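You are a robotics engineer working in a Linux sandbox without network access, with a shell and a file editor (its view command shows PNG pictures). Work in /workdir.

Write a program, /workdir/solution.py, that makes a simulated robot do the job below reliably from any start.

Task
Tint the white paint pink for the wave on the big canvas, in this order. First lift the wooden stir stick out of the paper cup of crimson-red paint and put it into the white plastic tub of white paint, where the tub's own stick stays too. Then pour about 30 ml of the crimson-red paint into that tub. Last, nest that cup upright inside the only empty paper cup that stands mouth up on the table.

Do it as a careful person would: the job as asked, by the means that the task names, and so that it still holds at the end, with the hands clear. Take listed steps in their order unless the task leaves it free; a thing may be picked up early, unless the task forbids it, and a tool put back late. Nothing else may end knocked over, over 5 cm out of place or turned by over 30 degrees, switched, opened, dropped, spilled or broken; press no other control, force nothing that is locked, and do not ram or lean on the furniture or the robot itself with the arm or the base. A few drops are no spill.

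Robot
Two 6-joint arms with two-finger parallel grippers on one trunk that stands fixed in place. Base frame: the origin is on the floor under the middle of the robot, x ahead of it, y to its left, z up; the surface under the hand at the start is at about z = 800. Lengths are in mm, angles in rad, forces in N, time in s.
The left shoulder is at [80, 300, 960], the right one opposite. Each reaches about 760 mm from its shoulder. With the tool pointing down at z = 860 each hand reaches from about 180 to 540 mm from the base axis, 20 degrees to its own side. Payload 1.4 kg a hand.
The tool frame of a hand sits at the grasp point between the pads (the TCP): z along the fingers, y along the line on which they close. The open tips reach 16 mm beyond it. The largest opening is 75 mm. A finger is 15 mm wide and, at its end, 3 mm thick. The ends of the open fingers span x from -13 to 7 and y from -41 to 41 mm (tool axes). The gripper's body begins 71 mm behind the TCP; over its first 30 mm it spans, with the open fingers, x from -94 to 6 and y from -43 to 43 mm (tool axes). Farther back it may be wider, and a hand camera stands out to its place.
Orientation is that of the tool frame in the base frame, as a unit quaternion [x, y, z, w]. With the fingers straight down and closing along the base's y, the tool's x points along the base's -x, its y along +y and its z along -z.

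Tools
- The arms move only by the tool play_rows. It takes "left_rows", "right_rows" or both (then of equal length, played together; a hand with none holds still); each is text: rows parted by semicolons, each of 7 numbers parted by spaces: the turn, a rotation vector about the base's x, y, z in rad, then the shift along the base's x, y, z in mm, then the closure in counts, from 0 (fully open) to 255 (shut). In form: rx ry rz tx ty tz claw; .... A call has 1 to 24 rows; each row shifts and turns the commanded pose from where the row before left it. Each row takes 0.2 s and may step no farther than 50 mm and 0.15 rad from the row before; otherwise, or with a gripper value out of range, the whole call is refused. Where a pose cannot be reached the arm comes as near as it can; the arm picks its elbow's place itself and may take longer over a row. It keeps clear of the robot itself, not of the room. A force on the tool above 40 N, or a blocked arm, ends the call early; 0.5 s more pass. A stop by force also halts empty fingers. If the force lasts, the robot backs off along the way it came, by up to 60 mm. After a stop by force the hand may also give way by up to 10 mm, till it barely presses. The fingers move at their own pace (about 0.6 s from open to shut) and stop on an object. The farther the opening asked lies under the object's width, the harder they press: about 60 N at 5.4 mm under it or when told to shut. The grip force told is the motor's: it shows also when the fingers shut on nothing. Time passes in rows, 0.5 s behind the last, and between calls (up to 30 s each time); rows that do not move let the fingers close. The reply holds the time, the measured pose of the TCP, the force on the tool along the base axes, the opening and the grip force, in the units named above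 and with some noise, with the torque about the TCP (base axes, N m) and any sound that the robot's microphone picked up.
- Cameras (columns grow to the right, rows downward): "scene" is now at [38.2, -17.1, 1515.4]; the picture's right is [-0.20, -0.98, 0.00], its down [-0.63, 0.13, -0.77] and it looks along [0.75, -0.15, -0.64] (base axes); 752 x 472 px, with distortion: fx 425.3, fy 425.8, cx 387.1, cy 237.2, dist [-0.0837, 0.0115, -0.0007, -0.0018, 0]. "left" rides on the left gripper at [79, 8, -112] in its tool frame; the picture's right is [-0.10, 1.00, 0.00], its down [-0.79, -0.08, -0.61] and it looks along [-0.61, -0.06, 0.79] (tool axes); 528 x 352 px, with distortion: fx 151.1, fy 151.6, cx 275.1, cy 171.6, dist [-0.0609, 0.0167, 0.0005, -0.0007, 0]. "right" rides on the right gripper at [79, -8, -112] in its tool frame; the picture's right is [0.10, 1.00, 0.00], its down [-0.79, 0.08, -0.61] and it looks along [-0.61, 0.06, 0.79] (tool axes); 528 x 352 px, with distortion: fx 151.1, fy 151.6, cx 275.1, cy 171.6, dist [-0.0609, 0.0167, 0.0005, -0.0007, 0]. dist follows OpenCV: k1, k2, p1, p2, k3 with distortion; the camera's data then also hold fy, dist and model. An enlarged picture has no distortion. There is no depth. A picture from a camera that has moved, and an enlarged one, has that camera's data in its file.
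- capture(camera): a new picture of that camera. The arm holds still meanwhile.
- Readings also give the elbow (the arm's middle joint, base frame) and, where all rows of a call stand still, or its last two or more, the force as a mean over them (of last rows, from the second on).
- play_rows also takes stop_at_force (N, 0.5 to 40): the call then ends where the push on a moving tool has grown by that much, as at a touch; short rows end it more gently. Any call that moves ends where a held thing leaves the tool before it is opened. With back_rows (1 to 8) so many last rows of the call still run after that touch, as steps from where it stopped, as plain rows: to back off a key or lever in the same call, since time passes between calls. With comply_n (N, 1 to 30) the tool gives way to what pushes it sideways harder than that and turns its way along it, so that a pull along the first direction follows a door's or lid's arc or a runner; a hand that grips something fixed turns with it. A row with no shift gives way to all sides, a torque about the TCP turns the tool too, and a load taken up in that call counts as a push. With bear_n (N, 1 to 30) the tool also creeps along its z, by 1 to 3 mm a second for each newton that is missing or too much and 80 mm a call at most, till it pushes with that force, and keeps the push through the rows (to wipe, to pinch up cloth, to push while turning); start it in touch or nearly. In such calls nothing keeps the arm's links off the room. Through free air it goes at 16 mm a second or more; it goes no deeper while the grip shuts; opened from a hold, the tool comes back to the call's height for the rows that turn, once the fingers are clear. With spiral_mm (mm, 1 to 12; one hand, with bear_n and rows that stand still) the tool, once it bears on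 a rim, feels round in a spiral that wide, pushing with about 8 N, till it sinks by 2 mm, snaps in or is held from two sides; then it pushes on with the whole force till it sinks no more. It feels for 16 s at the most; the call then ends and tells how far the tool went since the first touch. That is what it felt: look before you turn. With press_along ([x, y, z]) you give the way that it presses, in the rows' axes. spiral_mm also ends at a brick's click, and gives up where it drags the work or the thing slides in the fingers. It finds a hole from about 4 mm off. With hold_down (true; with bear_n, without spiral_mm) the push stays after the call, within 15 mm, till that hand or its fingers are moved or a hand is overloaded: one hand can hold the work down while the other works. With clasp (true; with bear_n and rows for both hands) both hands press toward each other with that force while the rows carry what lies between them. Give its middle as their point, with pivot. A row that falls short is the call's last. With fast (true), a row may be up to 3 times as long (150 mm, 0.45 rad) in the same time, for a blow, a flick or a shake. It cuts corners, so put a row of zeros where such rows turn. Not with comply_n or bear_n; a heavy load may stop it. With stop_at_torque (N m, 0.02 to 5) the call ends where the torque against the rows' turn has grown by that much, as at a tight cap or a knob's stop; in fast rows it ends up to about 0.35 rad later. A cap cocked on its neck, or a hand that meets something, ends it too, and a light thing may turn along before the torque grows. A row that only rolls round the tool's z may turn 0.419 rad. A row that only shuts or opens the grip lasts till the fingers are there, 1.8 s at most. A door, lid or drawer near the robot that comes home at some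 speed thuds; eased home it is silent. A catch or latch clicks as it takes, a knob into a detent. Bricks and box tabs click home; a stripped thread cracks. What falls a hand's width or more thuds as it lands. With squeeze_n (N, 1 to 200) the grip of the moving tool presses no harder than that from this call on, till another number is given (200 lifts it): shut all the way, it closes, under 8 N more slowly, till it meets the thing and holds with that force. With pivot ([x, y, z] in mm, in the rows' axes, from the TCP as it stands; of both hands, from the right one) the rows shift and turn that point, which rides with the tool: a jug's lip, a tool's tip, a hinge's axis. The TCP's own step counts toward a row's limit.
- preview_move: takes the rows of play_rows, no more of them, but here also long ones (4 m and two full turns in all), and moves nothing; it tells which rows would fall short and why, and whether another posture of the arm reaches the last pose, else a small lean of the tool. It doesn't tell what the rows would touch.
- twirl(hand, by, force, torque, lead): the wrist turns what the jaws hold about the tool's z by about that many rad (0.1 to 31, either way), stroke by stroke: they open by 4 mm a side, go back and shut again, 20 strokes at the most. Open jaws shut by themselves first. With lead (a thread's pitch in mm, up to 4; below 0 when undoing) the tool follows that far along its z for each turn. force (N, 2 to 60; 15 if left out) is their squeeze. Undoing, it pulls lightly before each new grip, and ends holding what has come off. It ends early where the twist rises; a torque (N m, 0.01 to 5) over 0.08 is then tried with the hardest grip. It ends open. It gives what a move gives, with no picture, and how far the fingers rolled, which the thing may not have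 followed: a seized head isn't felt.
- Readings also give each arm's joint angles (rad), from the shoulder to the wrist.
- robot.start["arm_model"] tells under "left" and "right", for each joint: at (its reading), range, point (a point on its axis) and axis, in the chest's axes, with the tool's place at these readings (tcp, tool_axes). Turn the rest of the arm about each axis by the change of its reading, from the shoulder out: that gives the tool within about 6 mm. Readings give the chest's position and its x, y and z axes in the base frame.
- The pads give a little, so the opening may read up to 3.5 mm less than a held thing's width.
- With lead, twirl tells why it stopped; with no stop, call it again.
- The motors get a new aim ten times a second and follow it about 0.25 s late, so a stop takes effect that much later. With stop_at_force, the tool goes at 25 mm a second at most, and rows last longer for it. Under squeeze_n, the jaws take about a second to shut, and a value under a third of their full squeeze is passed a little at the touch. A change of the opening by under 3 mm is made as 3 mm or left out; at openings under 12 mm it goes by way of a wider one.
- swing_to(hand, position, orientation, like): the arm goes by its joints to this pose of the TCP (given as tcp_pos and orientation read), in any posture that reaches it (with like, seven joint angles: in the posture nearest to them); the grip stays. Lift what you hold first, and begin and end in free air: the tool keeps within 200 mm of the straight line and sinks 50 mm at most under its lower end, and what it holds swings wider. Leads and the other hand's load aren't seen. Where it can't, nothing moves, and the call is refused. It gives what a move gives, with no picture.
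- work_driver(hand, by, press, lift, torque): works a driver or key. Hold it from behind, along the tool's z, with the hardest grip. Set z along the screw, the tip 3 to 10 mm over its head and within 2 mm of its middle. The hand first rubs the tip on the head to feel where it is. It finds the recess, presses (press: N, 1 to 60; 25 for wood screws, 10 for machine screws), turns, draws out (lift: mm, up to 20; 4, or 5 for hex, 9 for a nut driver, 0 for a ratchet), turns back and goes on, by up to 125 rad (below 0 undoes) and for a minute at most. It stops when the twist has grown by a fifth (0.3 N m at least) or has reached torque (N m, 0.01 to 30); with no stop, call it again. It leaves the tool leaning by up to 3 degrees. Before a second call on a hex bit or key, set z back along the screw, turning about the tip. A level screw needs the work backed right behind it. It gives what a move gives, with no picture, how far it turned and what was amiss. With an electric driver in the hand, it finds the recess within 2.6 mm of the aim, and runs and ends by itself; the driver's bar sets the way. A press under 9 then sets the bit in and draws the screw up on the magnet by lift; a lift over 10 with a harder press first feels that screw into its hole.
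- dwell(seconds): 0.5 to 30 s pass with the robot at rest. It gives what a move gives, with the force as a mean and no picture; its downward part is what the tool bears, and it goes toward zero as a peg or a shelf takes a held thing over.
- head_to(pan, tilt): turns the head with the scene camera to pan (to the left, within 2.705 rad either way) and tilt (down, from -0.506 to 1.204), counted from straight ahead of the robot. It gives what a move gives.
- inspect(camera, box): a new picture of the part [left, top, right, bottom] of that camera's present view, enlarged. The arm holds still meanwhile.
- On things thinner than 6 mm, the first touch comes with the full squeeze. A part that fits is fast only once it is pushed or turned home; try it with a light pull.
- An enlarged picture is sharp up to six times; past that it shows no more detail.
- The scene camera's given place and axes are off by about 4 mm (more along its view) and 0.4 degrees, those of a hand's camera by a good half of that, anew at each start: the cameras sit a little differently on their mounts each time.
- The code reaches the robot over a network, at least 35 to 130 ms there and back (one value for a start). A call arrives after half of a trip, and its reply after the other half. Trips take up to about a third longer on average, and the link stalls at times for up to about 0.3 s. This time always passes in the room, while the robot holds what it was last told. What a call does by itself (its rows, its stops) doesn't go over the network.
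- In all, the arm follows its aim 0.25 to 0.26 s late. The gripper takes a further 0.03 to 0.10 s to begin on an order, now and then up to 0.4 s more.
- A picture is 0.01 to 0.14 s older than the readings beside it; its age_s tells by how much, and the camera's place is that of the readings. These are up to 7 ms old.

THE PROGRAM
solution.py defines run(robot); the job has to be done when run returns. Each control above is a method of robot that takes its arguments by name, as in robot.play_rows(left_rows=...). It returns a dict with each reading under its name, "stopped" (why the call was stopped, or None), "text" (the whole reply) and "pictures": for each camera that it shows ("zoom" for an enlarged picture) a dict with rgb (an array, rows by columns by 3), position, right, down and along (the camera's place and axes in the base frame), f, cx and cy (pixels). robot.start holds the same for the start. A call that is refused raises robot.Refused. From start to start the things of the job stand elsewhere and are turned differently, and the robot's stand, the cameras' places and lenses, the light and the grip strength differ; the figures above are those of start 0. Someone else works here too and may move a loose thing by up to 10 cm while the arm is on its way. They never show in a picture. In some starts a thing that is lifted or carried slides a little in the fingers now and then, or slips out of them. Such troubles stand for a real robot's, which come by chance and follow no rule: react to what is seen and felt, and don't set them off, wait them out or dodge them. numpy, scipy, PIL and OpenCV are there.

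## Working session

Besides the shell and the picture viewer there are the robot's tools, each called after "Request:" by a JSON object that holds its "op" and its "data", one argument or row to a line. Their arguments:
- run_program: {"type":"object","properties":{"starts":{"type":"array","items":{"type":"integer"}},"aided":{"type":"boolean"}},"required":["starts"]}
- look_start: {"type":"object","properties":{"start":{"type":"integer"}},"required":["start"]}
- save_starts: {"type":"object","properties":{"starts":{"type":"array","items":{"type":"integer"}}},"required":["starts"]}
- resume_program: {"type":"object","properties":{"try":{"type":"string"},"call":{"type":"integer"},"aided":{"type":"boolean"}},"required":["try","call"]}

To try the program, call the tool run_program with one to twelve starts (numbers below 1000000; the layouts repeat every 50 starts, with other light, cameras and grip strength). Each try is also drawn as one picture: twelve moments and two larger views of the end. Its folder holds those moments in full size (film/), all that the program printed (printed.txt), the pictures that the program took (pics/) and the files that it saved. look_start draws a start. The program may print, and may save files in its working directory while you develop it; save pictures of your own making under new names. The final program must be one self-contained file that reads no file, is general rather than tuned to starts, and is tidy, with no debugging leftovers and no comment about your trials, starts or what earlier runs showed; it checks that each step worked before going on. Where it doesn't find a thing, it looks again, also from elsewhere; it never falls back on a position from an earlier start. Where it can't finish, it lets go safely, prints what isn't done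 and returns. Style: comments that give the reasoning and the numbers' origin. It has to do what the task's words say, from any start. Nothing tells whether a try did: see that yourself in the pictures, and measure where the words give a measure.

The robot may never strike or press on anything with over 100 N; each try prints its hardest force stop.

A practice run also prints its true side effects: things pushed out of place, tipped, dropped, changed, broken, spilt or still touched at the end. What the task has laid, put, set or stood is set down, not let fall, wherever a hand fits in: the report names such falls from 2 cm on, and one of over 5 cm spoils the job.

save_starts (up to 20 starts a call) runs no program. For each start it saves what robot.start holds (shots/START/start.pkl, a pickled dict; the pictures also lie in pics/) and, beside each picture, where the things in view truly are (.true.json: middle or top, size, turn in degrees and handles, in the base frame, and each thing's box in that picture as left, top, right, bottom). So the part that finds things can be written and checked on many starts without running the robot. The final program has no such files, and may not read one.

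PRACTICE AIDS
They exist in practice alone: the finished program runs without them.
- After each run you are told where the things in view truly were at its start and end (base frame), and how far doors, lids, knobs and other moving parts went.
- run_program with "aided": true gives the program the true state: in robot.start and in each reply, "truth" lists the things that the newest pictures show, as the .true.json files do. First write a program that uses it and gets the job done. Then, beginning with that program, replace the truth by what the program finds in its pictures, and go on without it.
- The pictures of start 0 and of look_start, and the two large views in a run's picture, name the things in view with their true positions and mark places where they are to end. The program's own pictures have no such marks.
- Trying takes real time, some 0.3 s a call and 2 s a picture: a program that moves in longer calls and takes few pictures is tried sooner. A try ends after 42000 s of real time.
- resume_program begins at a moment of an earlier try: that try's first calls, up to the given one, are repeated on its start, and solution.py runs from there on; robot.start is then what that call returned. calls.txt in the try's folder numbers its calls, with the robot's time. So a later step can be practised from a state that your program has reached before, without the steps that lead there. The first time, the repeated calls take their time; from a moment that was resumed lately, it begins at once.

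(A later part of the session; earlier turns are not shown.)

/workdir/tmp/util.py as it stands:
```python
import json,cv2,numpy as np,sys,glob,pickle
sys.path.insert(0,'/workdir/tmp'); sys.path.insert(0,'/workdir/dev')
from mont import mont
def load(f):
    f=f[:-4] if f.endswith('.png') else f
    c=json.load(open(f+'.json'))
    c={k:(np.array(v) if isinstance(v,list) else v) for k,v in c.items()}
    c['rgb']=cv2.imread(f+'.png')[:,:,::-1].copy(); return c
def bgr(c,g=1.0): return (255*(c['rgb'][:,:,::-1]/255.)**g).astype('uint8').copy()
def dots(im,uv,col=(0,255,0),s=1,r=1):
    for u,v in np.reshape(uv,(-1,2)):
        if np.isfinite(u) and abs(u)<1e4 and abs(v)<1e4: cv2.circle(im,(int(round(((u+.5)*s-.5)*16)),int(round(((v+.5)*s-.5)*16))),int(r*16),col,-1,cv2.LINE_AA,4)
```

```bash
cd /workdir && cat dev/c_space.py dev/d_arm.py
```

```text
# ---------------------------------------------------------------- keeping clear

def hand_balls(side, opening):
    """The hand as balls (x, y, z, radius) in its tool frame.

    The fingers are three-cornered plates: a straight edge on the camera's side, the other edge
    rising at 37 degrees, 3 mm thick at the tip and 23 mm at the root (side views of the hand).
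    """
    balls = []
    for z in np.linspace(14, -68, 9):
        thick, top = 3 + 0.26 * (16 - z), (-3 - 0.75 * (16 - z) if z > -55 else -94)
        for x in np.linspace(5, top + 2, 2 + int((5 - top) / 25)):
            balls += [(x, way * (opening / 2 + y), z, 2) for way in (1, -1) for y in (1.5, thick - 1.5)]
    balls += [(x, y, z, 10) for x in (-4, -44, -84) for y in (-33, -11, 11, 33) for z in (-81, -91)]
    balls += [(-44, 0, z, 30) for z in (-105, -125, -145)] + [(-44, 0, z, 40) for z in (-170, -205, -240)]
    y = 8 if side == "left" else -8
    balls += [(x, y, -122, 7) for x in range(-10, 80, 10)] + [(87, y, -122, 17)]     # stalk and camera
    return np.array(balls, float)


def to_rod(a, b, points):
    along = np.clip((points - a) @ (b - a) / np.dot(b - a, b - a), 0, 1)
    return np.linalg.norm(points - a - along[..., None] * (b - a), axis=-1) - STICK_W / 2


def to_block(aside, above):
    """Distance to an upright block from how far a point is beside it and over its top."""
    return np.where((aside > 0) & (above > 0), np.hypot(aside, above), np.maximum(aside, above))


def to_pot(points, base, r0, r1, height, hollow):
    h = points[..., 2] - base[2]
    aside = np.linalg.norm(points[..., :2] - base[:2], axis=-1) - (r0 + (r1 - r0) * np.clip(h / height, 0, 1))
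    return to_block(np.abs(aside + 4) - 4 if hollow else aside, h - height)


def clearance(obstacles, poses, balls):
    """For each pose, the least gap in mm between the balls carried by it and the obstacles."""
    p, axes = np.array([q[0] for q in poses]), np.array([q[1] for q in poses])
    points = p[:, None] + balls[:, :3] @ axes.transpose(0, 2, 1)
    return (np.min([distance(points) for distance in obstacles], 0) - balls[:, 3]).min(1)


class Pot:
    """A cup or the tub where the head camera saw it, with the azimuths toward which its sticks lean."""

    def __init__(self, kind, base):
        self.kind, self.base, self.leans, self.level = kind, base, [], None
        tub = kind == "tub"
        self.height, self.radii = (TUB_H, (47.0, 60.0)) if tub else (CUP_H, (26.0, 37.0))
        self.rest, self.fit = (STICK_IN_TUB, fit_tub) if tub else (STICK_IN_CUP, fit_cup)

    def ball(self):
        """Middle and radius of what a picture of it has to show."""
        return self.base + 0.7 * self.height * UP, self.height

    def wall(self, points):
        return to_pot(points, self.base, *self.radii, self.height, self.kind == "tub")

    def sticks(self):
        return [partial(to_rod, *stick_ends(self.base, lean, self.rest)) for lean in self.leans]


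class Room:
    """The table as the head camera sees it now. Its frame is the one in which all is planned."""

    def __init__(self, robot, canvas=None):
        self.robot = robot
        self.view = dict(robot.capture(camera="scene")["pictures"]["scene"])
        self.canvas = canvas or find_canvas(self.view)
        self.pots = []
        for foot in cup_guesses(self.view):
            if to_rectangle(foot, *self.canvas, CANVAS_SIZE) > 0:       # the others bear the canvas
                self.examine(Pot("other", foot))
        tub = Pot("tub", tub_guess(self.view))
        self.examine(tub)
        self.clutter = clutter_map(self.view, tub.base)

    def zoom(self, pot):
        """An enlarged picture of a pot, where its foot is in it, and the share seen of its outline."""
        view = enlarge(self.robot, "scene", self.view, *pot.ball())
        base, _, seen = pot.fit(view, pot.base, lean=1e-4)
        return view, base, seen

    def examine(self, pot):
        """Adds a pot. One that is half hidden or stands mouth down stays just a thing to keep off."""
        view, base, seen = self.zoom(pot)
        clear = seen > 0.65 and abs(base[2] - TABLE) < 25
        if clear:
            # The camera's place is some mm off along its view: the table's height sets that right.
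            pot.base = on_level(view, project(view, base + 50 * UP), TABLE + 50) - 50 * UP
            pot.seen, pot.leans = base, stick_leans(view, base, pot.rest)
        if clear and pot.kind == "tub":
            pot.level, pot.wood = tub_level(view, base), wood_area(view, base)
        elif clear:
            pot.kind, pot.leans = content(view, base), pot.leans[:1]
            pot.level = cup_level(view, base)
        if (clear or pot.kind != "tub") and all(np.linalg.norm(pot.base - other.base) > 45 for other in self.pots):
            self.pots.append(pot)

    def find(self, kind):
        return next((pot for pot in self.pots if pot.kind == kind), None)

    def standing(self, but=None):
        """Distance functions of the canvas, the pots and their sticks."""
        things = [lambda p: to_block(to_rectangle(p, *self.canvas, CANVAS_SIZE), p[..., 2] - CANVAS_TOP)]
        return things + [d for pot in self.pots if pot is not but for d in [pot.wall, *pot.sticks()]]

    def from_clutter(self, points):
        cells = np.round((points - MAP[0, 0])[..., :2] / MAP_STEP).astype(int).clip(0, np.array(MAP.shape[:2]) - 1)
        return self.clutter[cells[..., 0], cells[..., 1]]

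    def everything(self, but=None):
        """The same, with the table and what lies on it."""
        return self.standing(but) + [lambda p: p[..., 2] - TABLE,
                                     lambda p: to_block(self.from_clutter(p) - 8, p[..., 2] - CLUTTER_TOP)]


# ---------------------------------------------------------------- moving

SQUEEZE = 7.5       # N; at half of that a tilted cup swings round in the fingers


class Trouble(Exception):
    """A step did not work as planned."""


class Arm:
    """One arm, moved in poses of the room.

    The motors' readings are some mm and degrees off the truth. `offset` and `twist` hold that
    error as the hand's camera last measured it, and every pose is converted through them.
    """

    def __init__(self, robot, side):
        self.robot, self.side = robot, side
        self.kinematics = Kinematics(robot.start, side)
        self.offset, self.twist = np.zeros(3), np.eye(3)
        self.lead, self.ways = (np.zeros(3), np.zeros(3)), np.zeros(6)
        self.claw, self.opening = 0, 75
        self.take(robot.start)
        self.command = self.read
        self.camera = robot.start["pictures"][side]
        self.camera_from = self.read
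        self.mount = np.zeros(3)
        self.load = None

    def take(self, reply):
        self.reply = reply
        self.read = (np.array(reply[self.side + "_tcp_pos"], float),
                     Rotation.from_quat(reply[self.side + "_orientation"]).as_matrix())
        self.width = reply[self.side + "_gripper_width"]

    @property
    def pose(self):
        return self.read[0] + self.offset, self.twist @ self.read[1]

    def as_read(self, pose):
        return pose[0] - self.offset, self.twist.T @ pose[1]

    def slack(self, poses):
        return self.kinematics.slack([self.as_read(p) for p in poses])

    def azimuths(self, point, step=5):
        """The ways in which the fingers may point at a place: the wrist swings 60 degrees each way."""
        return bearing(point - self.kinematics.swivel) + rad(np.arange(-60, 61, step))

    def raised(self, pose, z):
        """The pose lifted to height z, and drawn toward the shoulder as far as the reach asks."""
        back = heading(bearing(self.kinematics.swivel - pose[0]))
        poses = [shifted(pose, max(z - pose[0][2], 0) * UP + by * back) for by in range(0, 120, 3)]
        slack = self.slack(poses)
        return poses[np.argmax(slack >= min(6, slack.max()))]

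    def overhead(self, pose):
        """The pose raised till the hand and what it holds pass over everything on the table."""
        balls = np.vstack([hand_balls(self.side, 75)] + ([self.load.balls] if self.load else []))
        return self.raised(pose, OVERHEAD - (balls[:, :3] @ pose[1][2] - balls[:, 3]).min())

    def costs(self, ways, obstacles, balls):
        """For ways of equally many poses: how near each comes to the reach's end and to obstacles.

        The cost is 1 for a gap of 8 mm or with no reach to spare, and endless for a gap under
        2 mm or out of reach.
        """
        costs = np.full(len(ways), np.inf)
        slack = self.slack([pose for way in ways for pose in way]).reshape(len(ways), -1).min(1) if ways else costs
        near = np.flatnonzero(slack >= 0)
        if len(near):
            gap = clearance(obstacles, [pose for i in near for pose in ways[i]], balls).reshape(len(near), -1).min(1)
            costs[near] = np.where(gap > 2, np.exp(-slack[near] / 8) + np.exp((8 - gap.clip(0)) / 7), np.inf)
        return costs

    def against_friction(self, pose, before, after):
        """The command for a pose: each joint is led by its dead band, the way it has to go.

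        The bands are 90 % of what back-and-forth moves show (rad); the shoulder's grows with the
        arm's reach. Led by more, a joint would overshoot.
        """
        self.ways = np.where(np.abs(after - before) > 0.001, np.sign(after - before), self.ways)
        reach = np.linalg.norm((pose[0] - self.kinematics.swivel)[:2])
        bands = np.array([3.3, 0.02 * reach, 8.5, 7.0, 5.0, 4.7]) * 1e-3
        plain, led = self.kinematics.place(after), self.kinematics.place(after + self.ways * bands)
        return (pose[0] + led[0] - plain[0] + self.lead[0], turn(self.lead[1]) @ led[1] @ plain[1].T @ pose[1])

    def play(self, commands, **options):
        """Sends poses as rows; a step that is too long for one row (50 mm, 0.15 rad) is split."""
        rows, last = [], self.command
        for p, axes in commands:
            step = np.r_[turn_vector(axes @ last[1].T), p - last[0]]
            parts = 1 + int(max(np.linalg.norm(step[:3]) / 0.148, np.linalg.norm(step[3:]) / 49.5))
            rows += [" ".join("%.5f" % v for v in step / parts) + " %d" % self.claw] * parts
            last = p, axes
        for first in range(0, len(rows), 24):
            self.take(self.robot.play_rows(**{self.side + "_rows": "; ".join(rows[first:first + 24])}, **options))
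            if self.reply["stopped"]:
                self.command = self.read
                raise Trouble(str(self.reply["stopped"]))
        # At the end of its reach, as after a stop, the robot goes on from where the hand is.
        short = any("out of reach" in key for key in self.reply) or np.linalg.norm(turn_vector(last[1] @ self.read[1].T)) > 0.15
        self.command = self.read if short else last

    def go(self, *poses, pace=35.0, **options):
        """Through the poses, easing in and out; pace is the longest row in mm (300 mm to 1 rad)."""
        knots = [self.read] + [self.as_read(p) for p in poses]
        lengths = [max(np.linalg.norm(b[0] - a[0]), 300 * np.linalg.norm(turn_vector(b[1] @ a[1].T)), 1e-6)
                   for a, b in zip(knots, knots[1:])]
        ends = np.r_[0, np.cumsum(lengths)]
        calls = int(np.ceil(ends[-1] / (17 * pace)))
        count = int(np.ceil(ends[-1] / calls / pace * 1.33)) + 1
        speeds = np.minimum(1, 4 * np.minimum(np.arange(count) + 0.5, count - 0.5 - np.arange(count)) / count)
        for call in range(calls):
            way = [self.read]
            for s in (call + np.cumsum(speeds) / speeds.sum()) * ends[-1] / calls:
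                i = min(np.searchsorted(ends, s, "right") - 1, len(lengths) - 1)
                way += between(knots[i], knots[i + 1], [(s - ends[i]) / lengths[i]])
            q = self.kinematics.solve(way)[0]
            self.play([self.against_friction(*step) for step in zip(way[1:], q, q[1:])], **options)

    def reach(self, *poses, within=1.5, tries=3, **options):
        """Goes there and makes up for what is left, mostly the sag under the load, by a lasting lead."""
        for _ in range(tries):
            self.go(*poses, **options)
            poses, goal = poses[-1:], self.as_read(poses[-1])
            miss, twist = goal[0] - self.read[0], turn_vector(goal[1] @ self.read[1].T)
            if np.linalg.norm(miss) < within and np.linalg.norm(twist) < 0.008 * within:
                break
            most = 20 if self.load else 7       # beyond that it is not sag, but something in the way
            self.lead = np.clip(self.lead[0] + 0.8 * miss, -most, most), np.clip(self.lead[1] + 0.8 * twist, -0.05, 0.05)

    def open(self, opening):
        self.load, self.lead = None, (np.zeros(3), np.zeros(3))
        self.claw, self.opening = int(round(255 * (1 - opening / 75))), opening
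        self.play([self.command])

    def travel(self, goal, **options):
        """Up, across and down to goal, each as a move of its own so that no corner is cut."""
        pace = 22.0 if self.load else 40.0
        for pose in (self.overhead(self.pose), self.overhead(goal)):
            if np.linalg.norm(pose[0] - self.pose[0]) > 4 and np.linalg.norm(pose[0] - goal[0]) > 4:
                self.go(pose, pace=pace)
        self.reach(goal, pace=pace, **options)

    def shut(self):
        """A gentle grip closes slowly, so this waits till the fingers stand."""
        self.claw = 255
        for _ in range(6):
            before = self.width
            self.play([self.command], squeeze_n=SQUEEZE)
            if abs(self.width - before) < 0.4:
                break

    def grasp(self, kind, foot, axis):
        self.shut()
        load = Load(kind, self.pose, foot, axis)
        if not load.narrowest < self.width < 71:
            raise Trouble("the fingers missed the " + kind)
        self.load = load

    def placed(self, view, pose, read):
        """A view that this hand's camera gave at the reading `read`, for the hand at a true pose."""
        view, moved = dict(view), pose[1] @ read[1].T
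        view["position"] = pose[0] + moved @ (view["position"] - read[0]) + pose[1] @ self.mount
        for key in ("right", "down", "along"):
            view[key] = moved @ view[key]
        return view

    def look(self, point, radius):
        """An enlarged picture of the ball round a point of the room."""
        camera = self.placed(self.camera, self.pose, self.camera_from)
        return self.placed(enlarge(self.robot, self.side, camera, point, radius), self.pose, self.read)

    def viewpoint(self, pose, point):
        """The pose drawn back till the camera, which looks upward past the fingers, shows that point."""
        for back in range(0, 140, 10):
            drawn = shifted(pose, -back * heading(bearing(pose[1][:, 2])))
            if in_picture(self.placed(self.camera, drawn, self.camera_from), point, 12):
                break
        return drawn

    def calibrate(self):
        """The camera sits up to 4 mm off its given place; its view of the open fingers tells how."""
        shift, seen = finger_shift(self.look(self.pose[0] - 10 * self.pose[1][:, 2], 48), self.pose)
        if seen > 0.7:
            self.mount = self.mount - shift

    def correct(self, seen, seen_axis, base):
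        """Takes the readings' error from an upright thing that was seen elsewhere than it stands."""
        fix = turn_onto(seen_axis, UP)
        self.offset = self.offset + base + fix @ (self.pose[0] - seen) - self.pose[0]
        self.twist = fix @ self.twist


class Load:
    """A stick or cup as it sits in a hand: its foot and its upward axis in the tool frame."""

    def __init__(self, kind, hand, foot, axis):
        self.kind, self.foot, self.axis = kind, hand[1].T @ (foot - hand[0]), hand[1].T @ axis
        self.standing = turn_onto(self.axis, UP)
        self.narrowest = 5 if kind == "stick" else 45       # fingers that are closer hold nothing
        if kind == "stick":
            points, size = self.foot + np.linspace(3, 120, 14)[:, None] * self.axis, 5.0
        else:
            heights = np.array([[1.0], [25.0], [50.0], [77.0]])
            points, size = ring(self.foot, self.axis, cup_radius(heights), heights, rad(np.arange(0, 360, 24)),
                                np.array([0, 1e3, 0])).reshape(-1, 3), 1.0
        self.balls = np.c_[points, np.full(len(points), size)]

    def place(self, hand):
        return hand[0] + hand[1] @ self.foot, hand[1] @ self.axis

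    def hand(self, foot, azimuth, tilt=np.eye(3)):
        """The hand's pose that has it upright with the fingers toward azimuth, then tilted about its foot."""
        axes = tilt @ turn(UP * (azimuth - bearing(self.standing[:, 2]))) @ self.standing
        return foot - axes @ self.foot, axes
```

```bash
cd /workdir && cat dev/e_plan.py
```

```text
# ---------------------------------------------------------------- planning

GRIP_HEIGHT = CUP_H - 10.0      # so high that the cup is nearly home when the tips meet the other rim
STICK_GRIP = 15.0               # from the stick's top: the fingers then stay above the tub's rim
STICK_OPENING = 40.0
REGRASP = 6.0                   # what it is worth to spare the cup a second grasp


def cheapest(costs, plans):
    return (costs.min(), plans[costs.argmin()]) if len(plans) else (np.inf, None)


def lead_in(goal):
    """Poses on the way to a grasp: well above it for a first look, then along the fingers."""
    fingers = goal[1][:, 2]
    return [shifted(goal, -back * fingers + up * UP) for back, up in ((65, 95), (48, 38), (40, 0), (18, 0), (0, 0))]


def plan_stick_grasp(arm, room, cup):
    """A grasp of the stick's edges near its top. A stick met askew turns flat as the fingers shut."""
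    foot, top = stick_ends(cup.base, cup.leans[0], cup.rest)
    along, edge = unit(top - foot), heading(cup.leans[0] + np.pi / 2)
    goals, extra = [], []
    for askew in rad(np.arange(-180, 180, 15)):
        closing = turn(askew * along) @ edge
        for angle in rad(np.arange(20, 101, 5)):
            fingers = turn(-angle * closing) @ -along
            if abs(np.sin(askew)) < 0.75 and fingers @ heading(bearing(top - arm.kinematics.swivel)) > 0.3:
                goals.append((top - STICK_GRIP * along, np.column_stack([np.cross(closing, fingers), closing, fingers])))
                extra.append(6 * np.sin(askew) ** 2 + ((angle - rad(32)) / rad(20)) ** 2)
    things = room.everything(cup) + [cup.wall]
    return cheapest(arm.costs([lead_in(g) for g in goals], things, hand_balls(arm.side, STICK_OPENING)) + extra, goals)


def plan_stick_set(arm, room, pot):
    """The hand's pose that stands the stick on the pot's bottom, leaning a little toward the hand."""
    goals, extra = [], []
    for azimuth in arm.azimuths(pot.base):
        for slant in rad([10, 15, 20]):
            for ahead, aside in ((a, b) for a in (-4, 6, 16) for b in (-22, -11, 0, 11, 22)):
                foot = pot.base + ahead * heading(azimuth) + aside * heading(azimuth + np.pi / 2) + 5 * UP
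                goals.append(arm.load.hand(foot, azimuth, tilting(azimuth + np.pi, slant)))
                extra.append((aside / 40) ** 2 + (rad(20) - slant))
    ways = [[shifted(g, up * UP) for up in (0, 20, 40, 60, 85, pot.height + 10)] for g in goals]
    balls = np.vstack([arm.load.balls, hand_balls(arm.side, 30)])
    return cheapest(arm.costs(ways, room.standing(), balls) + extra, goals)


def cup_grasp(base, azimuth, pitch, short):
    return base + GRIP_HEIGHT * UP - short * heading(azimuth), tool_axes(azimuth, pitch)


def grasp_styles(arm, room):
    """Pitches and depths of a grasp of the cup, each rated also by how this arm could nest it then.

    The flatter the hand and the nearer the cup to its tips, the farther it reaches; but under
    19 degrees its camera meets the table, and the tips have to pass the cup's middle.
    """
    styles = []
    for pitch in rad([19, 21, 24, 28, 33]):
        for short in (3, 8):
            load = Load("cup", cup_grasp(0 * UP, 0, pitch, short), 0 * UP, UP)
            onward = min(plan_nest(arm, room, load)[0], REGRASP) if room.find("empty") else 0
            styles.append((pitch, short, onward + ((pitch - rad(26)) / rad(25)) ** 2 + short / 12))
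    return styles


def plan_cup_grasp(arm, room, base, styles):
    options = [(cup_grasp(base, azimuth, pitch, short), extra)
               for pitch, short, extra in styles for azimuth in arm.azimuths(base, 3)]
    goals, extra = zip(*options)
    ways = [lead_in(g) + [shifted(g, 15 * UP)] for g in goals]
    return cheapest(arm.costs(ways, room.everything(room.find("red")), hand_balls(arm.side, 75)) + extra, goals)


def nest_pose(load, base, azimuth, slant, height):
    """The hand's pose that has the cup's foot so high in or over the empty cup.

    A slant, foot first, flattens the hand for a longer reach; the part that is inside stays central.
    """
    ahead = max(CUP_H - height, 0) / 2 * np.tan(slant)
    return load.hand(base + height * UP + ahead * heading(azimuth), azimuth, tilting(azimuth + np.pi, slant))


def nest_way(arm, load, base, azimuth):
    """Over the empty cup, just inside it, and as deep as the fingertips let it go; and the last slant."""
    way, slants = [], rad(np.arange(0, 21, 1.0))
    for stage in (CUP_H + 14, CUP_H - 16, None):
        poses = []
        for slant in slants:
            place, axes = nest_pose(load, -CUP_H * UP, azimuth, slant, CUP_H)
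            on_rim = CUP_H + 3.5 - (place + axes @ [6, 0, 16])[2]
            wedged = (CUP_H * np.tan(slant) + 1.3) / (2 * CUP_FLARE + np.tan(slant))
            poses.append(nest_pose(load, base, azimuth, slant, stage or max(on_rim, wedged, 11)))
        slack = arm.slack(poses)
        least = np.argmax(slack >= min(4, slack.max()))
        way.append(poses[least])
    return way, slants[least]


def plan_nest(arm, room, load):
    empty = room.find("empty")
    azimuths = arm.azimuths(empty.base)[6:-6:2]
    ways, slants = zip(*(nest_way(arm, load, empty.base, azimuth) for azimuth in azimuths))
    costs = arm.costs(ways, room.everything(empty), hand_balls(arm.side, 75))
    return cheapest(costs + (np.array(slants) / rad(5)) ** 2, azimuths)


def plan_set_down(arm, arms, room, near):
    """A bare spot for the held cup, chosen so that one of the arms can take it on from there."""
    steps = np.arange(-160, 161, 20.0)
    spots = near * [1, 1, 0] + np.stack(np.meshgrid(steps, steps, [TABLE]), -1).reshape(-1, 3)
    gaps = np.min([room.from_clutter(spots) + 12] + [d(spots + 60 * UP) for d in room.standing()], 0)
    styles, options = [grasp_styles(other, room) for other in arms], []
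    for spot in spots[gaps > 52]:
        goals = [arm.load.hand(spot, azimuth) for azimuth in arm.azimuths(spot)]
        ways = [lead_in(g) + [shifted(g, up * UP) for up in (30, 60)] for g in goals]
        cost, goal = cheapest(arm.costs(ways, room.everything(), hand_balls(arm.side, 75)), goals)
        if cost < 4:
            onward = min(plan_cup_grasp(other, room, spot, own)[0] for other, own in zip(arms, styles))
            options.append((cost + min(onward, 3 * REGRASP) + np.linalg.norm((spot - near)[:2]) / 300, goal))
    return min(options, key=lambda option: option[0], default=(np.inf, None))


def pour_pose(load, tub, azimuth, toward, margin, tilt):
    """The hand's pose for a tilt, with the cup's lowest point `margin` mm over the tub's rim.

    The lip is a little past the tub's middle, as the last slow drops creep back along the wall.
    """
    turning = tilting(toward, tilt)
    lip, heel = (turning @ (cup_radius(h) * heading(toward) + h * UP) for h in (CUP_H, 0.0))
    place = tub.base + 18 * heading(toward) + (TUB_H + margin + max(lip[2] - heel[2], 0)) * UP
    return load.hand(place - lip, azimuth, turning)


def plan_pour(arm, room, last_tilt):
    """The hand rolls sideways. It dips only a little with that, or the cup would swing in the fingers."""
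    tub = room.find("tub")
    plans, extra = [], []
    for azimuth in arm.azimuths(tub.base, 10):
        for aside in rad([-88, -80, -72, 72, 80, 88]):
            for margin in (18, 26, 36, 48):
                plans.append((azimuth, azimuth + aside, margin))
                swing = azimuth - bearing(tub.base - arm.kinematics.swivel)
                extra.append(((abs(aside) - rad(72)) / rad(20)) ** 2 + margin / 30 + swing ** 2)
    ways = [[pour_pose(arm.load, tub, *plan, tilt) for tilt in np.linspace(0.4, 1, 5) * last_tilt] for plan in plans]
    balls = np.vstack([arm.load.balls, hand_balls(arm.side, arm.width)])
    return cheapest(arm.costs(ways, room.standing(), balls) + extra, plans)


# ---------------------------------------------------------------- paint

def cup_holds(tilt, lip=CUP_H):
    """The ml in a cup tilted so, under the level that meets its lower side at the height `lip`."""
    heights = np.linspace(CUP_FLOOR, lip, 200)
    r = cup_radius(heights) - 0.4
    dry = np.clip((cup_radius(lip) - 0.4 - (lip - heights) / np.tan(max(tilt, 1e-6))) / r, -1, 1)
    return np.mean(r * r * (np.arccos(dry) - dry * np.sqrt(1 - dry * dry))) * (lip - CUP_FLOOR) / 1000


def tilt_leaving(ml):
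    """The tilt at which that much paint just stays in the cup."""
    tilts = rad(np.arange(88, 0, -1.0))
    return np.interp(ml, [cup_holds(tilt) for tilt in tilts], tilts)


def tub_gain(before, after):
    return np.pi * (tub_radius((before + after) / 2) - 1) ** 2 * (after - before) / 1000
```

```bash
cd /workdir && cat dev/f_job.py; cat dev/z_dbg.py
```

```text
# ---------------------------------------------------------------- the job

WANTED_ML = 30.0
POUR_HEAD = rad(6.0)    # the thick paint stands this much over the lip when it has all but stopped running


class Job:
    """The three steps. Each can be begun anew after a Trouble, whatever the hands hold by then."""

    def __init__(self, robot):
        self.robot = robot
        self.arms = [Arm(robot, "left"), Arm(robot, "right")]
        self.room, self.head, self.fresh = None, None, False
        self.tub_wood = self.white = self.paint = self.origin = self.tilt = self.nest_place = None
        self.poured, self.head_needed = 0.0, POUR_HEAD

    @property
    def holder(self):
        return next((arm for arm in self.arms if arm.load), None)

    def park(self, arm):
        """Out to the arm's own side, where it hides nothing from the head camera."""
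        way = 1 if arm.side == "left" else -1
        place, azimuth = np.array([380.0, 400 * way, TABLE + 240]), rad(10 * way)
        if np.linalg.norm(arm.read[0] - place) > 60:
            axes = arm.load.hand(place, azimuth)[1] if arm.load else tool_axes(azimuth, rad(45))
            arm.travel((place, axes), tries=1)

    def survey(self, *kinds):
        """Finds those things, with the head turned other ways if one of them does not show."""
        if self.holder and self.holder.load.kind == "cup":
            kinds = [kind for kind in kinds if kind != "red"]
        for head in (self.head or (0.0, 0.8), (0.3, 0.7), (-0.3, 0.95), (0.0, 0.6)):
            if self.fresh and all(self.room.find(kind) for kind in kinds):
                return
            for arm in self.arms:
                self.park(arm)
            if head != self.head:
                self.robot.head_to(pan=head[0], tilt=head[1])
                self.head = head
            self.room, self.fresh = Room(self.robot, self.room and self.room.canvas), True
        for kind in kinds:
            if not self.room.find(kind):
                raise Trouble("the %s pot was not found" % kind)

    def sight(self, arm, pot, within=15):
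        """Sets the arm's readings right by its own camera's view of a pot, so many mm off at most."""
        middle, radius = pot.ball()
        view = arm.look(middle, 0.85 * radius + within)
        base, axis, seen = pot.fit(view, pot.base, search=within, lean=within / 600)
        if seen < 0.55 or axis @ UP < 0.98:
            raise Trouble("the %s pot is not where it was" % pot.kind)
        arm.correct(base, axis, pot.base)

    def arrive(self, arm, pose, pot):
        """Goes to a first view of a pot. If someone has moved it, its neighbours are not where planned."""
        pose = arm.overhead(pose)
        arm.travel(arm.viewpoint(pose, pot.base + 15 * UP - pot.radii[0] * heading(bearing(pose[1][:, 2]))), tries=1)
        _, base, seen = self.room.zoom(pot)
        if seen > 0.7 and np.linalg.norm(base - pot.seen) > 8:
            raise Trouble("the %s pot was moved" % pot.kind)
        self.sight(arm, pot, 45)

    def choose(self, plan):
        """The arm that does best by plan(arm), and its plan."""
        (cost, choice), arm = min(((plan(arm), arm) for arm in self.arms), key=lambda option: option[0][0])
        if cost == np.inf:
            raise Trouble("no arm has a clear way")
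        return arm, choice

    def check_load(self, arm):
        """Measures anew how the thing sits in the fingers; it may have slid, or be gone."""
        foot, axis = arm.load.place(arm.pose)
        closing, kind = arm.pose[1][:, 1], arm.load.kind
        if kind == "cup":
            foot, axis, seen = fit_held_cup(arm.look(foot + 40 * axis, 62), foot, axis, closing, arm.width)
        else:
            view, top = arm.look(foot + 70 * axis, 100), foot + STICK_L * axis
            swings = [turn(rad(angle) * closing) @ axis for angle in (0, -10, 10, -20, 20, -30, 30)]
            foot, top, seen = max((fit_stick(view, top - STICK_L * up, top, closing, STICK_L, 8.0, 0.1)
                                   for up in swings), key=lambda fit: fit[2])
            axis = unit(top - foot)
        if seen < 0.4:
            raise Trouble("the %s does not show in the fingers" % kind)
        arm.load = Load(kind, arm.pose, foot, axis)

    def let_go(self, arm, opening):
        """Opens the fingers and draws them back from whatever stands between them."""
        self.fresh = False
        arm.open(opening)
        if arm.pose[0][2] < OVERHEAD:
            arm.go(shifted(arm.pose, -45 * arm.pose[1][:, 2] + 15 * UP), pace=12)

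    def back_off(self):
        """After a Trouble: empty hands draw back, and a cup that is still held comes upright."""
        self.fresh = False
        for arm in self.arms:
            if arm.load:
                arm.shut()
            if not arm.load or arm.width < arm.load.narrowest:
                self.let_go(arm, arm.opening)
            elif arm.load.kind == "cup":
                foot, axis = arm.load.place(arm.pose)
                arm.go(turned(arm.pose, turn_onto(axis, UP), foot), pace=15)

    def attempt(self, step, tries=5):
        """Runs a step till it works; tells whether it did."""
        for again in range(tries):
            try:
                if again:
                    self.back_off()
                step()
                return True
            except (Trouble, self.robot.Refused) as trouble:
                print("Setback:", trouble)
        return False

    def prepare(self):
        for arm in self.arms:
            self.park(arm)
            arm.calibrate()

    def put_down(self):
        """Frees the hands when the job can't be finished."""
        self.back_off()
        self.survey()
        arm = self.holder
        if arm and arm.load.kind == "cup":
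            self.set_cup_down(arm)
        elif arm:
            self.survey("red")
            self.stand_stick(arm, self.room.find("red"))
        for arm in self.arms:
            self.park(arm)

    # ------------------------------------------------------------ the stick

    def take_stick(self):
        cup = self.room.find("red")
        arm, goal = self.choose(lambda arm: plan_stick_grasp(arm, self.room, cup))
        arm.open(STICK_OPENING)
        self.arrive(arm, lead_in(goal)[0], cup)
        goal = plan_stick_grasp(arm, self.room, cup)[1] or goal
        foot, top = stick_ends(cup.base, cup.leans[0], cup.rest)
        for stage in (1, 3):
            arm.reach(*lead_in(goal)[stage - 1:stage + 1], within=3, pace=20)
            self.sight(arm, cup)
            foot, top, seen = fit_stick(arm.look(top - 25 * unit(top - foot), 48), foot, top,
                                        heading(cup.leans[0] + np.pi / 2), 55, 3.0, 0.03)
            if seen < 0.5:
                raise Trouble("the stick does not show")
            goal = top - STICK_GRIP * unit(top - foot), goal[1]
        arm.reach(goal, within=2.5, pace=10)
        arm.grasp("stick", foot, unit(top - foot))
        # Half way between straight up and along itself, the foot comes out through the cup's middle.
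        arm.go(shifted(arm.pose, 100 * unit(UP + unit(top - foot))), pace=12)

    def stand_stick(self, arm, pot):
        self.check_load(arm)
        goal = plan_stick_set(arm, self.room, pot)[1]
        if not goal:
            raise Trouble("no clear way into the %s pot" % pot.kind)
        self.arrive(arm, goal, pot)
        self.check_load(arm)
        goal = plan_stick_set(arm, self.room, pot)[1] or goal
        arm.travel(shifted(goal, (pot.height + 12) * UP), within=3)
        arm.reach(shifted(goal, (pot.height - 35) * UP), within=3, pace=12)
        self.sight(arm, pot)
        arm.reach(goal, tries=1, pace=10)
        self.let_go(arm, 30)

    def move_stick(self):
        self.survey("red", "tub")
        self.tub_wood = self.tub_wood or self.room.find("tub").wood
        if not self.holder and self.room.find("red").leans:
            self.take_stick()
        if self.holder:
            self.stand_stick(self.holder, self.room.find("tub"))
        self.survey("red", "tub")
        if self.room.find("red").leans or self.room.find("tub").wood < 1.25 * self.tub_wood:
            raise Trouble("the stick is not in the tub")

    # ------------------------------------------------------------ the cup

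    def take_cup(self):
        cup = self.room.find("red")
        arm, goal = self.choose(lambda arm: plan_cup_grasp(arm, self.room, cup.base, grasp_styles(arm, self.room)))
        arm.open(75)
        self.arrive(arm, lead_in(goal)[0], cup)
        goal = plan_cup_grasp(arm, self.room, cup.base, grasp_styles(arm, self.room))[1]
        if not goal:
            raise Trouble("the cup is out of this arm's reach")
        arm.go(lead_in(goal)[0])
        for pose in lead_in(goal)[1:]:
            arm.reach(pose, within=2.5, pace=12)
            self.sight(arm, cup)
        arm.grasp("cup", cup.base, UP)
        self.room.pots.remove(cup)
        self.origin = cup.base
        arm.go(arm.raised(arm.pose, arm.pose[0][2] + 40), pace=8)
        arm.go(arm.overhead(arm.pose), pace=15)

    def set_cup_down(self, arm):
        goal = plan_set_down(arm, self.arms, self.room, self.origin)[1]
        if not goal:
            raise Trouble("no bare spot for the cup")
        arm.travel(shifted(goal, 25 * UP), within=2.5)
        # The joints are soft: told to go 4 mm too deep, the hand only rests the cup on the table.
        arm.go(shifted(goal, -4 * UP), pace=5)
        self.let_go(arm, 75)

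    def fetch_cup(self):
        """Ends with the cup in a hand that can nest it; it is set down and taken anew if need be."""
        for _ in range(3):
            if not self.holder:
                self.survey("red", "tub", "empty")
                self.take_cup()
            self.check_load(self.holder)
            if plan_nest(self.holder, self.room, self.holder.load)[0] <= REGRASP + 1:
                return self.holder
            self.set_cup_down(self.holder)
        raise Trouble("the empty cup is out of reach")

    def tip(self, arm, last):
        """Tilts the cup over the tub as far as `last` and back."""
        tub = self.room.find("tub")
        plan = plan_pour(arm, self.room, last)[1]
        if not plan:
            raise Trouble("no clear way to pour")

        def poses(begin, end):
            return [pour_pose(arm.load, tub, *plan, tilt) for tilt in np.linspace(begin, end, 9)[1:]]

        arm.travel(arm.overhead(pour_pose(arm.load, tub, *plan, 0.0)), tries=1)
        self.check_load(arm)
        plan = plan_pour(arm, self.room, last)[1] or plan
        dry = tilt_leaving(self.paint - self.poured) - rad(5)
        # Only the rolled hand's camera shows the tub below it; till then the cup stays higher.
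        arm.reach(*(shifted(pose, 18 * UP) for pose in poses(0, dry)), tries=1, pace=20)
        self.sight(arm, tub, 35)
        arm.reach(poses(0, dry)[-1], within=3, pace=10)
        self.sight(arm, tub)
        self.check_load(arm)
        if arm.slack(poses(dry, last)).min() < -3:
            raise Trouble("the cup has slid too far to pour so")
        self.tilt = last
        arm.go(*poses(dry, last), pace=14)
        arm.take(self.robot.dwell(seconds=5))
        self.tilt = np.arccos(arm.load.place(arm.pose)[1] @ UP)
        arm.go(*poses(last, dry), pace=25)
        arm.take(self.robot.dwell(seconds=1.5))
        arm.go(*poses(dry, 0), pace=20)

    def pour(self):
        """Tilts till the right amount stays behind, then measures the tub's gain and tops it up."""
        self.survey("red", "tub", "empty")
        if self.paint is None:
            self.paint, self.white = cup_holds(0, self.room.find("red").level), self.room.find("tub").level
        for _ in range(4):
            if self.tilt:
                self.poured = max(tub_gain(self.white, self.room.find("tub").level), 0)
                self.head_needed = np.clip(self.tilt - tilt_leaving(self.paint - self.poured), 0, 3 * POUR_HEAD)
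            if self.poured > WANTED_ML - 5:
                return
            arm = self.fetch_cup()
            self.tip(arm, tilt_leaving(self.paint - WANTED_ML) + self.head_needed)
            # Over the empty cup, where it goes next, the hand no longer hides the tub.
            azimuth = plan_nest(arm, self.room, arm.load)[1]
            arm.travel(arm.overhead(nest_way(arm, arm.load, self.room.find("empty").base, azimuth)[0][0]), tries=1)
            view, base, seen = self.room.zoom(self.room.find("tub"))
            if seen < 0.65:
                raise Trouble("the tub does not show")
            self.room.find("tub").level = tub_level(view, base)
        raise Trouble("too little paint came out")

    def lower_into(self, arm, empty):
        def way():
            return nest_way(arm, arm.load, empty.base, azimuth)[0]

        azimuth = plan_nest(arm, self.room, arm.load)[1]
        self.arrive(arm, way()[0], empty)
        self.check_load(arm)
        cost, azimuth = plan_nest(arm, self.room, arm.load)
        if cost == np.inf:
            raise Trouble("the empty cup is out of this hold's reach")
        for stage in (0, 1):
            arm.reach(way()[stage], within=2.5, pace=10)
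            self.sight(arm, empty)
        self.nest_place = empty.base
        arm.reach(way()[2], within=2.5, tries=2, pace=6)
        self.let_go(arm, 75)

    def is_nested(self):
        """Red paint shows where the empty cup stood, and no empty cup is left."""
        red = self.room.find("red")
        return (red and self.nest_place is not None and not self.room.find("empty")
                and np.linalg.norm(red.base - self.nest_place) < 40)

    def nest(self):
        self.survey("red")
        if not self.is_nested():
            self.survey("red", "empty")
            arm = self.fetch_cup()
            self.lower_into(arm, self.room.find("empty"))
            self.survey("red")
        if not self.is_nested():
            raise Trouble("the red cup is not in the empty one")


def run(robot):
    job = Job(robot)
    steps = [(job.move_stick, "the stick is not in the tub"), (job.pour, "the paint is not poured"),
             (job.nest, "the cup is not nested")]
    job.attempt(job.prepare)
    while steps and job.attempt(steps[0][0]):
        steps.pop(0)
    if steps:
        job.attempt(job.put_down, 3)
        print("Not done:", "; ".join(what for _, what in steps))
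    else:
        print("Done: about %.0f ml poured." % job.poured)


# ======== development only
import json as _json, traceback as _tb
np.set_printoptions(suppress=True, precision=1, linewidth=200)
_log = open('log.txt', 'w'); _short = []; _T = {}; _n = [0]
def L(*a): print('%3d' % _n[0], *a, file=_log, flush=True)
def P(*a): L(*a); _short.append(' '.join(str(x) for x in a))
_D = lambda a: np.round(np.degrees(a), 1)
def _ap(g): return '%s az%.0f p%.0f' % (g[0], _D(bearing(g[1][:, 2])), _D(np.arcsin(-g[1][2, 2])))
class _Spy:
    def __init__(s, r): s._r = r; s.start = r.start; s.Refused = r.Refused
    def __getattr__(s, k):
        f = getattr(s._r, k)
        def g(**kw):
            r = f(**kw); _n[0] += 1
            for t in r.get('truth') or []:
                if isinstance(t, dict) and 'centre' in t and 'upturned' not in t['name']:
                    o = _T.get(t['name'])
                    if t['name'] == 'magenta paint cup':
                        _T['cup'] = t
                        if k == 'dwell' and kw['seconds'] > 2: _T['tilt'] = t['tilt']
                    if o and np.linalg.norm(np.subtract(o['centre'], t['centre'])) > 2.5: L('   TRUTH', t['name'], t['centre'], t.get('yaw'), t.get('tilt'), t.get('foot_top_z'))
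                    if not o or np.linalg.norm(np.subtract(o['centre'], t['centre'])) > 2.5: _T[t['name']] = t
            if r.get('stopped'): P('STOPPED', r['stopped'])
            x = [q for q in r if q not in s.start and 'joints allow' not in q and q != 'truth' and 'mean' not in q]
            if x: L('   NOTE', {k: str(r[k])[:150] for k in x})
            return r
        return g
def _wrap(cls, name, after):
    f = getattr(cls, name)
    def g(s, *a, **k):
        r = f(s, *a, **k); after(r, s, *a, **k); return r
    setattr(cls, name, g)
_wrap(Arm, 'reach', lambda r, s, *p, **k: L('reach', s.side[0], _ap(p[-1]), 'miss', s.pose[0] - p[-1][0], 'tw', _D(turn_vector(s.pose[1] @ p[-1][1].T)), 'lead', s.lead[0], 'slack %.0f' % s.slack([s.pose])[0]))
_wrap(Arm, 'correct', lambda r, s, seen, ax, base: L('  sight', seen - base, 'ax', _D(ax[:2]), 'off', s.offset, 'twist', _D(turn_vector(s.twist)), 'tcp-base', s.pose[0] - base))
_wrap(Arm, 'calibrate', lambda r, s: L('mount', s.mount))
_wrap(Arm, 'shut', lambda r, s: P('shut', s.side[0], s.width, _ap(s.pose)))
_wrap(Job, 'check_load', lambda r, s, a: L('  load', a.load.kind, a.load.foot, _D(np.arcsin(a.load.axis[1:])), 'w', a.width))
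_wrap(Job, 'survey', lambda r, s, *k: L('survey', [(p.kind, p.base[:2].round().tolist(), _D(p.leans).tolist(), p.level and round(float(p.level), 1), int(getattr(p, 'wood', 0))) for p in s.room.pots]))
_wrap(Job, 'tip', lambda r, s, a, last: P('tip: paint %.1f poured %.1f aim %.1f reached %.1f true %s' % (s.paint, s.poured, _D(last), _D(s.tilt), _T.get('tilt'))))
_wrap(Job, 'pour', lambda r, s: P('poured %.1f err %.1f' % (s.poured, _D(s.head_needed))))
_rel = Arm.open
def _release(s, o):
    if s.load: f, a = s.load.place(s.pose); P('release', s.load.kind, f, 'tilt', _D(np.arccos(a[2])))
    if s.load and _T.get('cup') and s.load.kind == 'cup': P('  true', _T['cup']['centre'], _T['cup']['tilt'], _T['cup']['foot_top_z'])
    _rel(s, o)
Arm.open = _release
for _name in ('fit_round', 'fit_stick'):
    def _mk(f, name):
        def g(*a, **k):
            r = f(*a, **k)
            if r[2] < 0.8 and name == 'fit_round': L('   weak', name, round(r[2], 2))
            return r
        return g
    globals()[_name] = _mk(globals()[_name], _name)
_ti = Trouble.__init__
def _tinit(s, *a): P('TROUBLE', *a); _ti(s, *a)
Trouble.__init__ = _tinit
_Job = Job.__init__
def _jinit(s, r): _Job(s, r); _T['job'] = s
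Job.__init__ = _jinit
_run = run
def run(robot):
    try: _run(_Spy(robot))
    except Exception: L(_tb.format_exc()); P(_tb.format_exc()[-300:])
    j = _T.get('job')
    if j and j.paint and j.room.find('red'):
        v, b, _ = j.room.zoom(j.room.find('red'))
        hs = np.arange(-3, 30, 0.25)
        def ridge(h):
            pts, ac = cup_rim(v['position'], b + h * UP, UP)[:2]
            pts, ac = pts[20:41], ac[20:41]
            g = lambda d: sample(channel(v, 'light'), project(v, pts + d * UP))
            return np.nanmedian(g(0) - g(3.0))
        sc = [ridge(h) for h in hs]
        _T['lift'] = 8 if j.is_nested() else 0
        j.room.find('red').level = cup_level(v, b + _T['lift'] * UP) + _T['lift']
        L('rim lift', hs[np.argmax(sc)])
    if j and j.paint and j.room.find('red') and j.room.find('tub'):
        P('END cup lost %.1f tub gained %.1f' % (j.paint - cup_holds(0, j.room.find('red').level - _T.get('lift', 0)), tub_gain(j.white, j.room.find('tub').level)))
    print('\n'.join(_short))
```

```bash
cd /workdir && cat tmp/ne.py tmp/lib.py tmp/v.py tmp/dump.py; ls runs | tail -30; cat runs/015_start8/log.txt | cut -c1-220 | tail -60
```

```text
from lib import *
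for r,ns in (('015_start1',(126,127,128,129,132,133,134,135,138,139,140,141,144,145,146,147,10,11,12,13)),('015_start8',None)):
    fs=sorted(glob.glob(f'runs/{r}/pics/*zoom.png'))
    fs=[f for f in fs if (ns and int(f.split('/')[-1][:3]) in ns)] if ns else fs[-14:]
    for f in fs:
        v=load(f); 
        if v['rgb'].shape[1]==528: continue
        c=on_level(v,np.array([376,236.]),800+0.7*78)-0.7*78*UP
        b,_,seen=fit_cup(v,c,lean=1e-4)
        inner,axis,s2=fit_round(v,lambda *p:[cup_rim(*p),cup_outline(*p)[0]],b+NESTED*UP,UP,3.0,0.05,(6,4,3,2,1.5))
        i=inner_cup(v,b)
        print(f[-13:-9],b.round(),round(seen,2),(inner-b).round(1),axis[:2].round(3),round(s2,2),i is not None and (content(v,i),round(cup_level(v,i),1)))
from util import *
for _f in ('a_geom','b_vision'): exec(open(f'/workdir/dev/{_f}.py').read())
np.set_printoptions(suppress=True,precision=2,linewidth=200)
S9=(1,8,14,20,30,38,15,26,33,37)
def truth9(s): return json.load(open(f'runs/009_start{s}/truth.json'))
def foot(t,n): return np.array([*t[n]['centre'][:2],800.])
def draw(v,curves,g=0.8,s=1):
    im=bgr(v,g)
    if s!=1: im=cv2.resize(im,None,fx=s,fy=s,interpolation=cv2.INTER_CUBIC)
    for c in curves: dots(im,project(v,c[0] if isinstance(c,tuple) else c),(0,0,255),s,1.0)
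    return im
def plot(series,w=700,h=350,ylim=None):
    im=np.full((h,w,3),255,np.uint8); X=np.concatenate([s[0] for s in series]); Y=np.concatenate([s[1] for s in series])
    x0,x1=np.nanmin(X),np.nanmax(X); y0,y1=ylim or (np.nanmin(Y),np.nanmax(Y))
    for k,(x,y) in enumerate(series):
        col=[int(c) for c in cv2.cvtColor(np.uint8([[[k*37%180,255,200]]]),cv2.COLOR_HSV2BGR)[0,0]]
        p=np.stack([40+(np.array(x)-x0)/(x1-x0)*(w-50),h-20-(np.nan_to_num(y)-y0)/(y1-y0)*(h-30)],1)
        cv2.polylines(im,[(p*16).astype('int32')],False,col,1,cv2.LINE_AA,4)
    for t in np.linspace(0,1,7):
        cv2.putText(im,'%.4g'%(x0+t*(x1-x0)),(int(25+t*(w-60)),h-4),0,.4,(0,0,0)); cv2.putText(im,'%.3g'%(y0+t*(y1-y0)),(0,int(h-18-t*(h-30))),0,.4,(0,0,0))
    return im
from util import *
import os
if os.path.exists('tmp/m.png'): os.remove('tmp/m.png')
def rd(a):
    r,s=(a.split(':')+['*'])[:2]; return glob.glob('runs/%03d_start%s'%(int(r),s))[0]
run=rd(sys.argv[1]); cols=int(sys.argv[2]); sc=float(sys.argv[3]); ims=[]; names=[]
args=sys.argv[4:]
if args and args[0][0]=='c':   # pictures taken by calls a-b
    a,b=map(int,args[0][1:].split('-')); calls=[l.split() for l in open(run+'/calls.txt')]
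    pc=[int(c[0]) for c in calls if c[-1] in('inspect','capture')]; fs=[f for f in sorted(glob.glob(run+'/pics/*.png')) if '/000_' not in f]
    items=[(f,'c%d'%c) for c,f in zip(pc,fs) if a<=c<=b]
else:
    items=[]
    for n in args:
        if '/' in n: r,n=n.split('/'); run=rd(r)
        items.append((glob.glob(f'{run}/pics/{int(n):03d}_*.png')[0],n))
for f,n in items:
    im=cv2.imread(f)
    if im.shape[1]==528: im=im[::-1,::-1].copy()
    im=(255*(im/255.)**0.8).astype('uint8')
    ims.append(cv2.resize(im,(int(528*sc),int(528*sc*im.shape[0]/im.shape[1])),interpolation=cv2.INTER_AREA if sc<=1 else cv2.INTER_CUBIC)); names.append(n+' '+f.split('/')[-1][:3])
mont(ims,'tmp/m.png',cols,1,names)
import numpy as np
from scipy.spatial.transform import Rotation as R
def run(robot):
    s=robot.start; side='left' if 40<s['left_gripper_width']<70 else 'right'; w=1 if side=='left' else -1
    p=np.array(s[side+'_tcp_pos']); q=R.from_quat(s[side+'_orientation']); d=(np.array([420,330.*w,1060])-p)/20
    z=q.apply([0,0,1]); goal=R.from_matrix(np.array([[0,0,1],[0,1,0],[-1,0,0.]]))*R.from_rotvec([0,0.15,0])
    t=(goal*q.inv()).as_rotvec()/20
    P=lambda row,n: robot.play_rows(**{side+'_rows':';'.join([' '.join('%.4f'%v for v in row)+' 255']*n)})
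    P(np.r_[t,d],20)
    P([0.1,0,0,0,0,0],19)
    r=robot.dwell(seconds=25); print([t['tilt'] for t in r['truth'] if t['name']=='magenta paint cup'])
008_start4
009_start1
009_start14
009_start15
009_start20
009_start26
009_start30
009_start33
009_start37
009_start38
009_start8
010_start8
011_start8
012_start1
012_start8
013_start8
014_start8
015_start1
015_start8
016_start1
017_start8
018_start1
019_start1
020_start1
021_start8
022_start8
023_start8
024_start8
025_start1
026_start1
216    NOTE {'7.57 times; it has an f, cx and cy of its own': ''}
217    NOTE {'8.62 times; it has an f, cx and cy of its own': ''}
217    weak fit_round 0.75
218    NOTE {'3.45 times; it has an f, cx and cy of its own': ''}
218    weak fit_round 0.71
220    NOTE {'taken': ''}
221    NOTE {'7.09 times; it has an f, cx and cy of its own': ''}
222    NOTE {'7.66 times; it has an f, cx and cy of its own': ''}
223    NOTE {'7.27 times; it has an f, cx and cy of its own': ''}
224    NOTE {'7.98 times; it has an f, cx and cy of its own': ''}
224    weak fit_round 0.78
225    NOTE {'4.43 times; it has an f, cx and cy of its own': ''}
227    NOTE {'taken': ''}
228    NOTE {'8.37 times; it has an f, cx and cy of its own': ''}
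229    NOTE {'7.38 times; it has an f, cx and cy of its own': ''}
230    NOTE {'7.35 times; it has an f, cx and cy of its own': ''}
231    NOTE {'9.04 times; it has an f, cx and cy of its own': ''}
231    weak fit_round 0.78
232    NOTE {'3.79 times; it has an f, cx and cy of its own': ''}
232    weak fit_round 0.77
232 TROUBLE the red pot was not found
235    NOTE {'taken': ''}
236    NOTE {'8.37 times; it has an f, cx and cy of its own': ''}
237    NOTE {'7.35 times; it has an f, cx and cy of its own': ''}
238    NOTE {'7.38 times; it has an f, cx and cy of its own': ''}
239    NOTE {'9.04 times; it has an f, cx and cy of its own': ''}
239    weak fit_round 0.78
240    NOTE {'3.79 times; it has an f, cx and cy of its own': ''}
240    weak fit_round 0.77
242    NOTE {'taken': ''}
243    NOTE {'8.03 times; it has an f, cx and cy of its own': ''}
244    NOTE {'7.23 times; it has an f, cx and cy of its own': ''}
245    NOTE {'7.68 times; it has an f, cx and cy of its own': ''}
246    NOTE {'8.62 times; it has an f, cx and cy of its own': ''}
246    weak fit_round 0.74
247    NOTE {'3.45 times; it has an f, cx and cy of its own': ''}
247    weak fit_round 0.71
249    NOTE {'taken': ''}
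250    NOTE {'7.09 times; it has an f, cx and cy of its own': ''}
251    NOTE {'7.79 times; it has an f, cx and cy of its own': ''}
252    NOTE {'7.27 times; it has an f, cx and cy of its own': ''}
253    NOTE {'7.98 times; it has an f, cx and cy of its own': ''}
253    weak fit_round 0.78
254    NOTE {'4.43 times; it has an f, cx and cy of its own': ''}
256    NOTE {'taken': ''}
257    NOTE {'8.37 times; it has an f, cx and cy of its own': ''}
258    NOTE {'7.38 times; it has an f, cx and cy of its own': ''}
259    NOTE {'7.36 times; it has an f, cx and cy of its own': ''}
260    NOTE {'9.22 times; it has an f, cx and cy of its own': ''}
260    weak fit_round 0.78
261    NOTE {'3.76 times; it has an f, cx and cy of its own': ''}
261 TROUBLE the red pot was not found
264    NOTE {'taken': ''}
265    NOTE {'8.37 times; it has an f, cx and cy of its own': ''}
266    NOTE {'7.38 times; it has an f, cx and cy of its own': ''}
267    NOTE {'7.36 times; it has an f, cx and cy of its own': ''}
268    NOTE {'9.22 times; it has an f, cx and cy of its own': ''}
268    weak fit_round 0.78
269    NOTE {'3.76 times; it has an f, cx and cy of its own': ''}
269 survey [('other', [799.0, -31.0], [166.0], 40.5, 0), ('other', [673.0, -10.0], [], 39.1, 0), ('empty', [680.0, 129.0], [], 44.6, 0), ('other', [902.0, -58.0], [152.0], 46.8, 0), ('tub', [404.0, -128.0], [108.0], 67.8
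```

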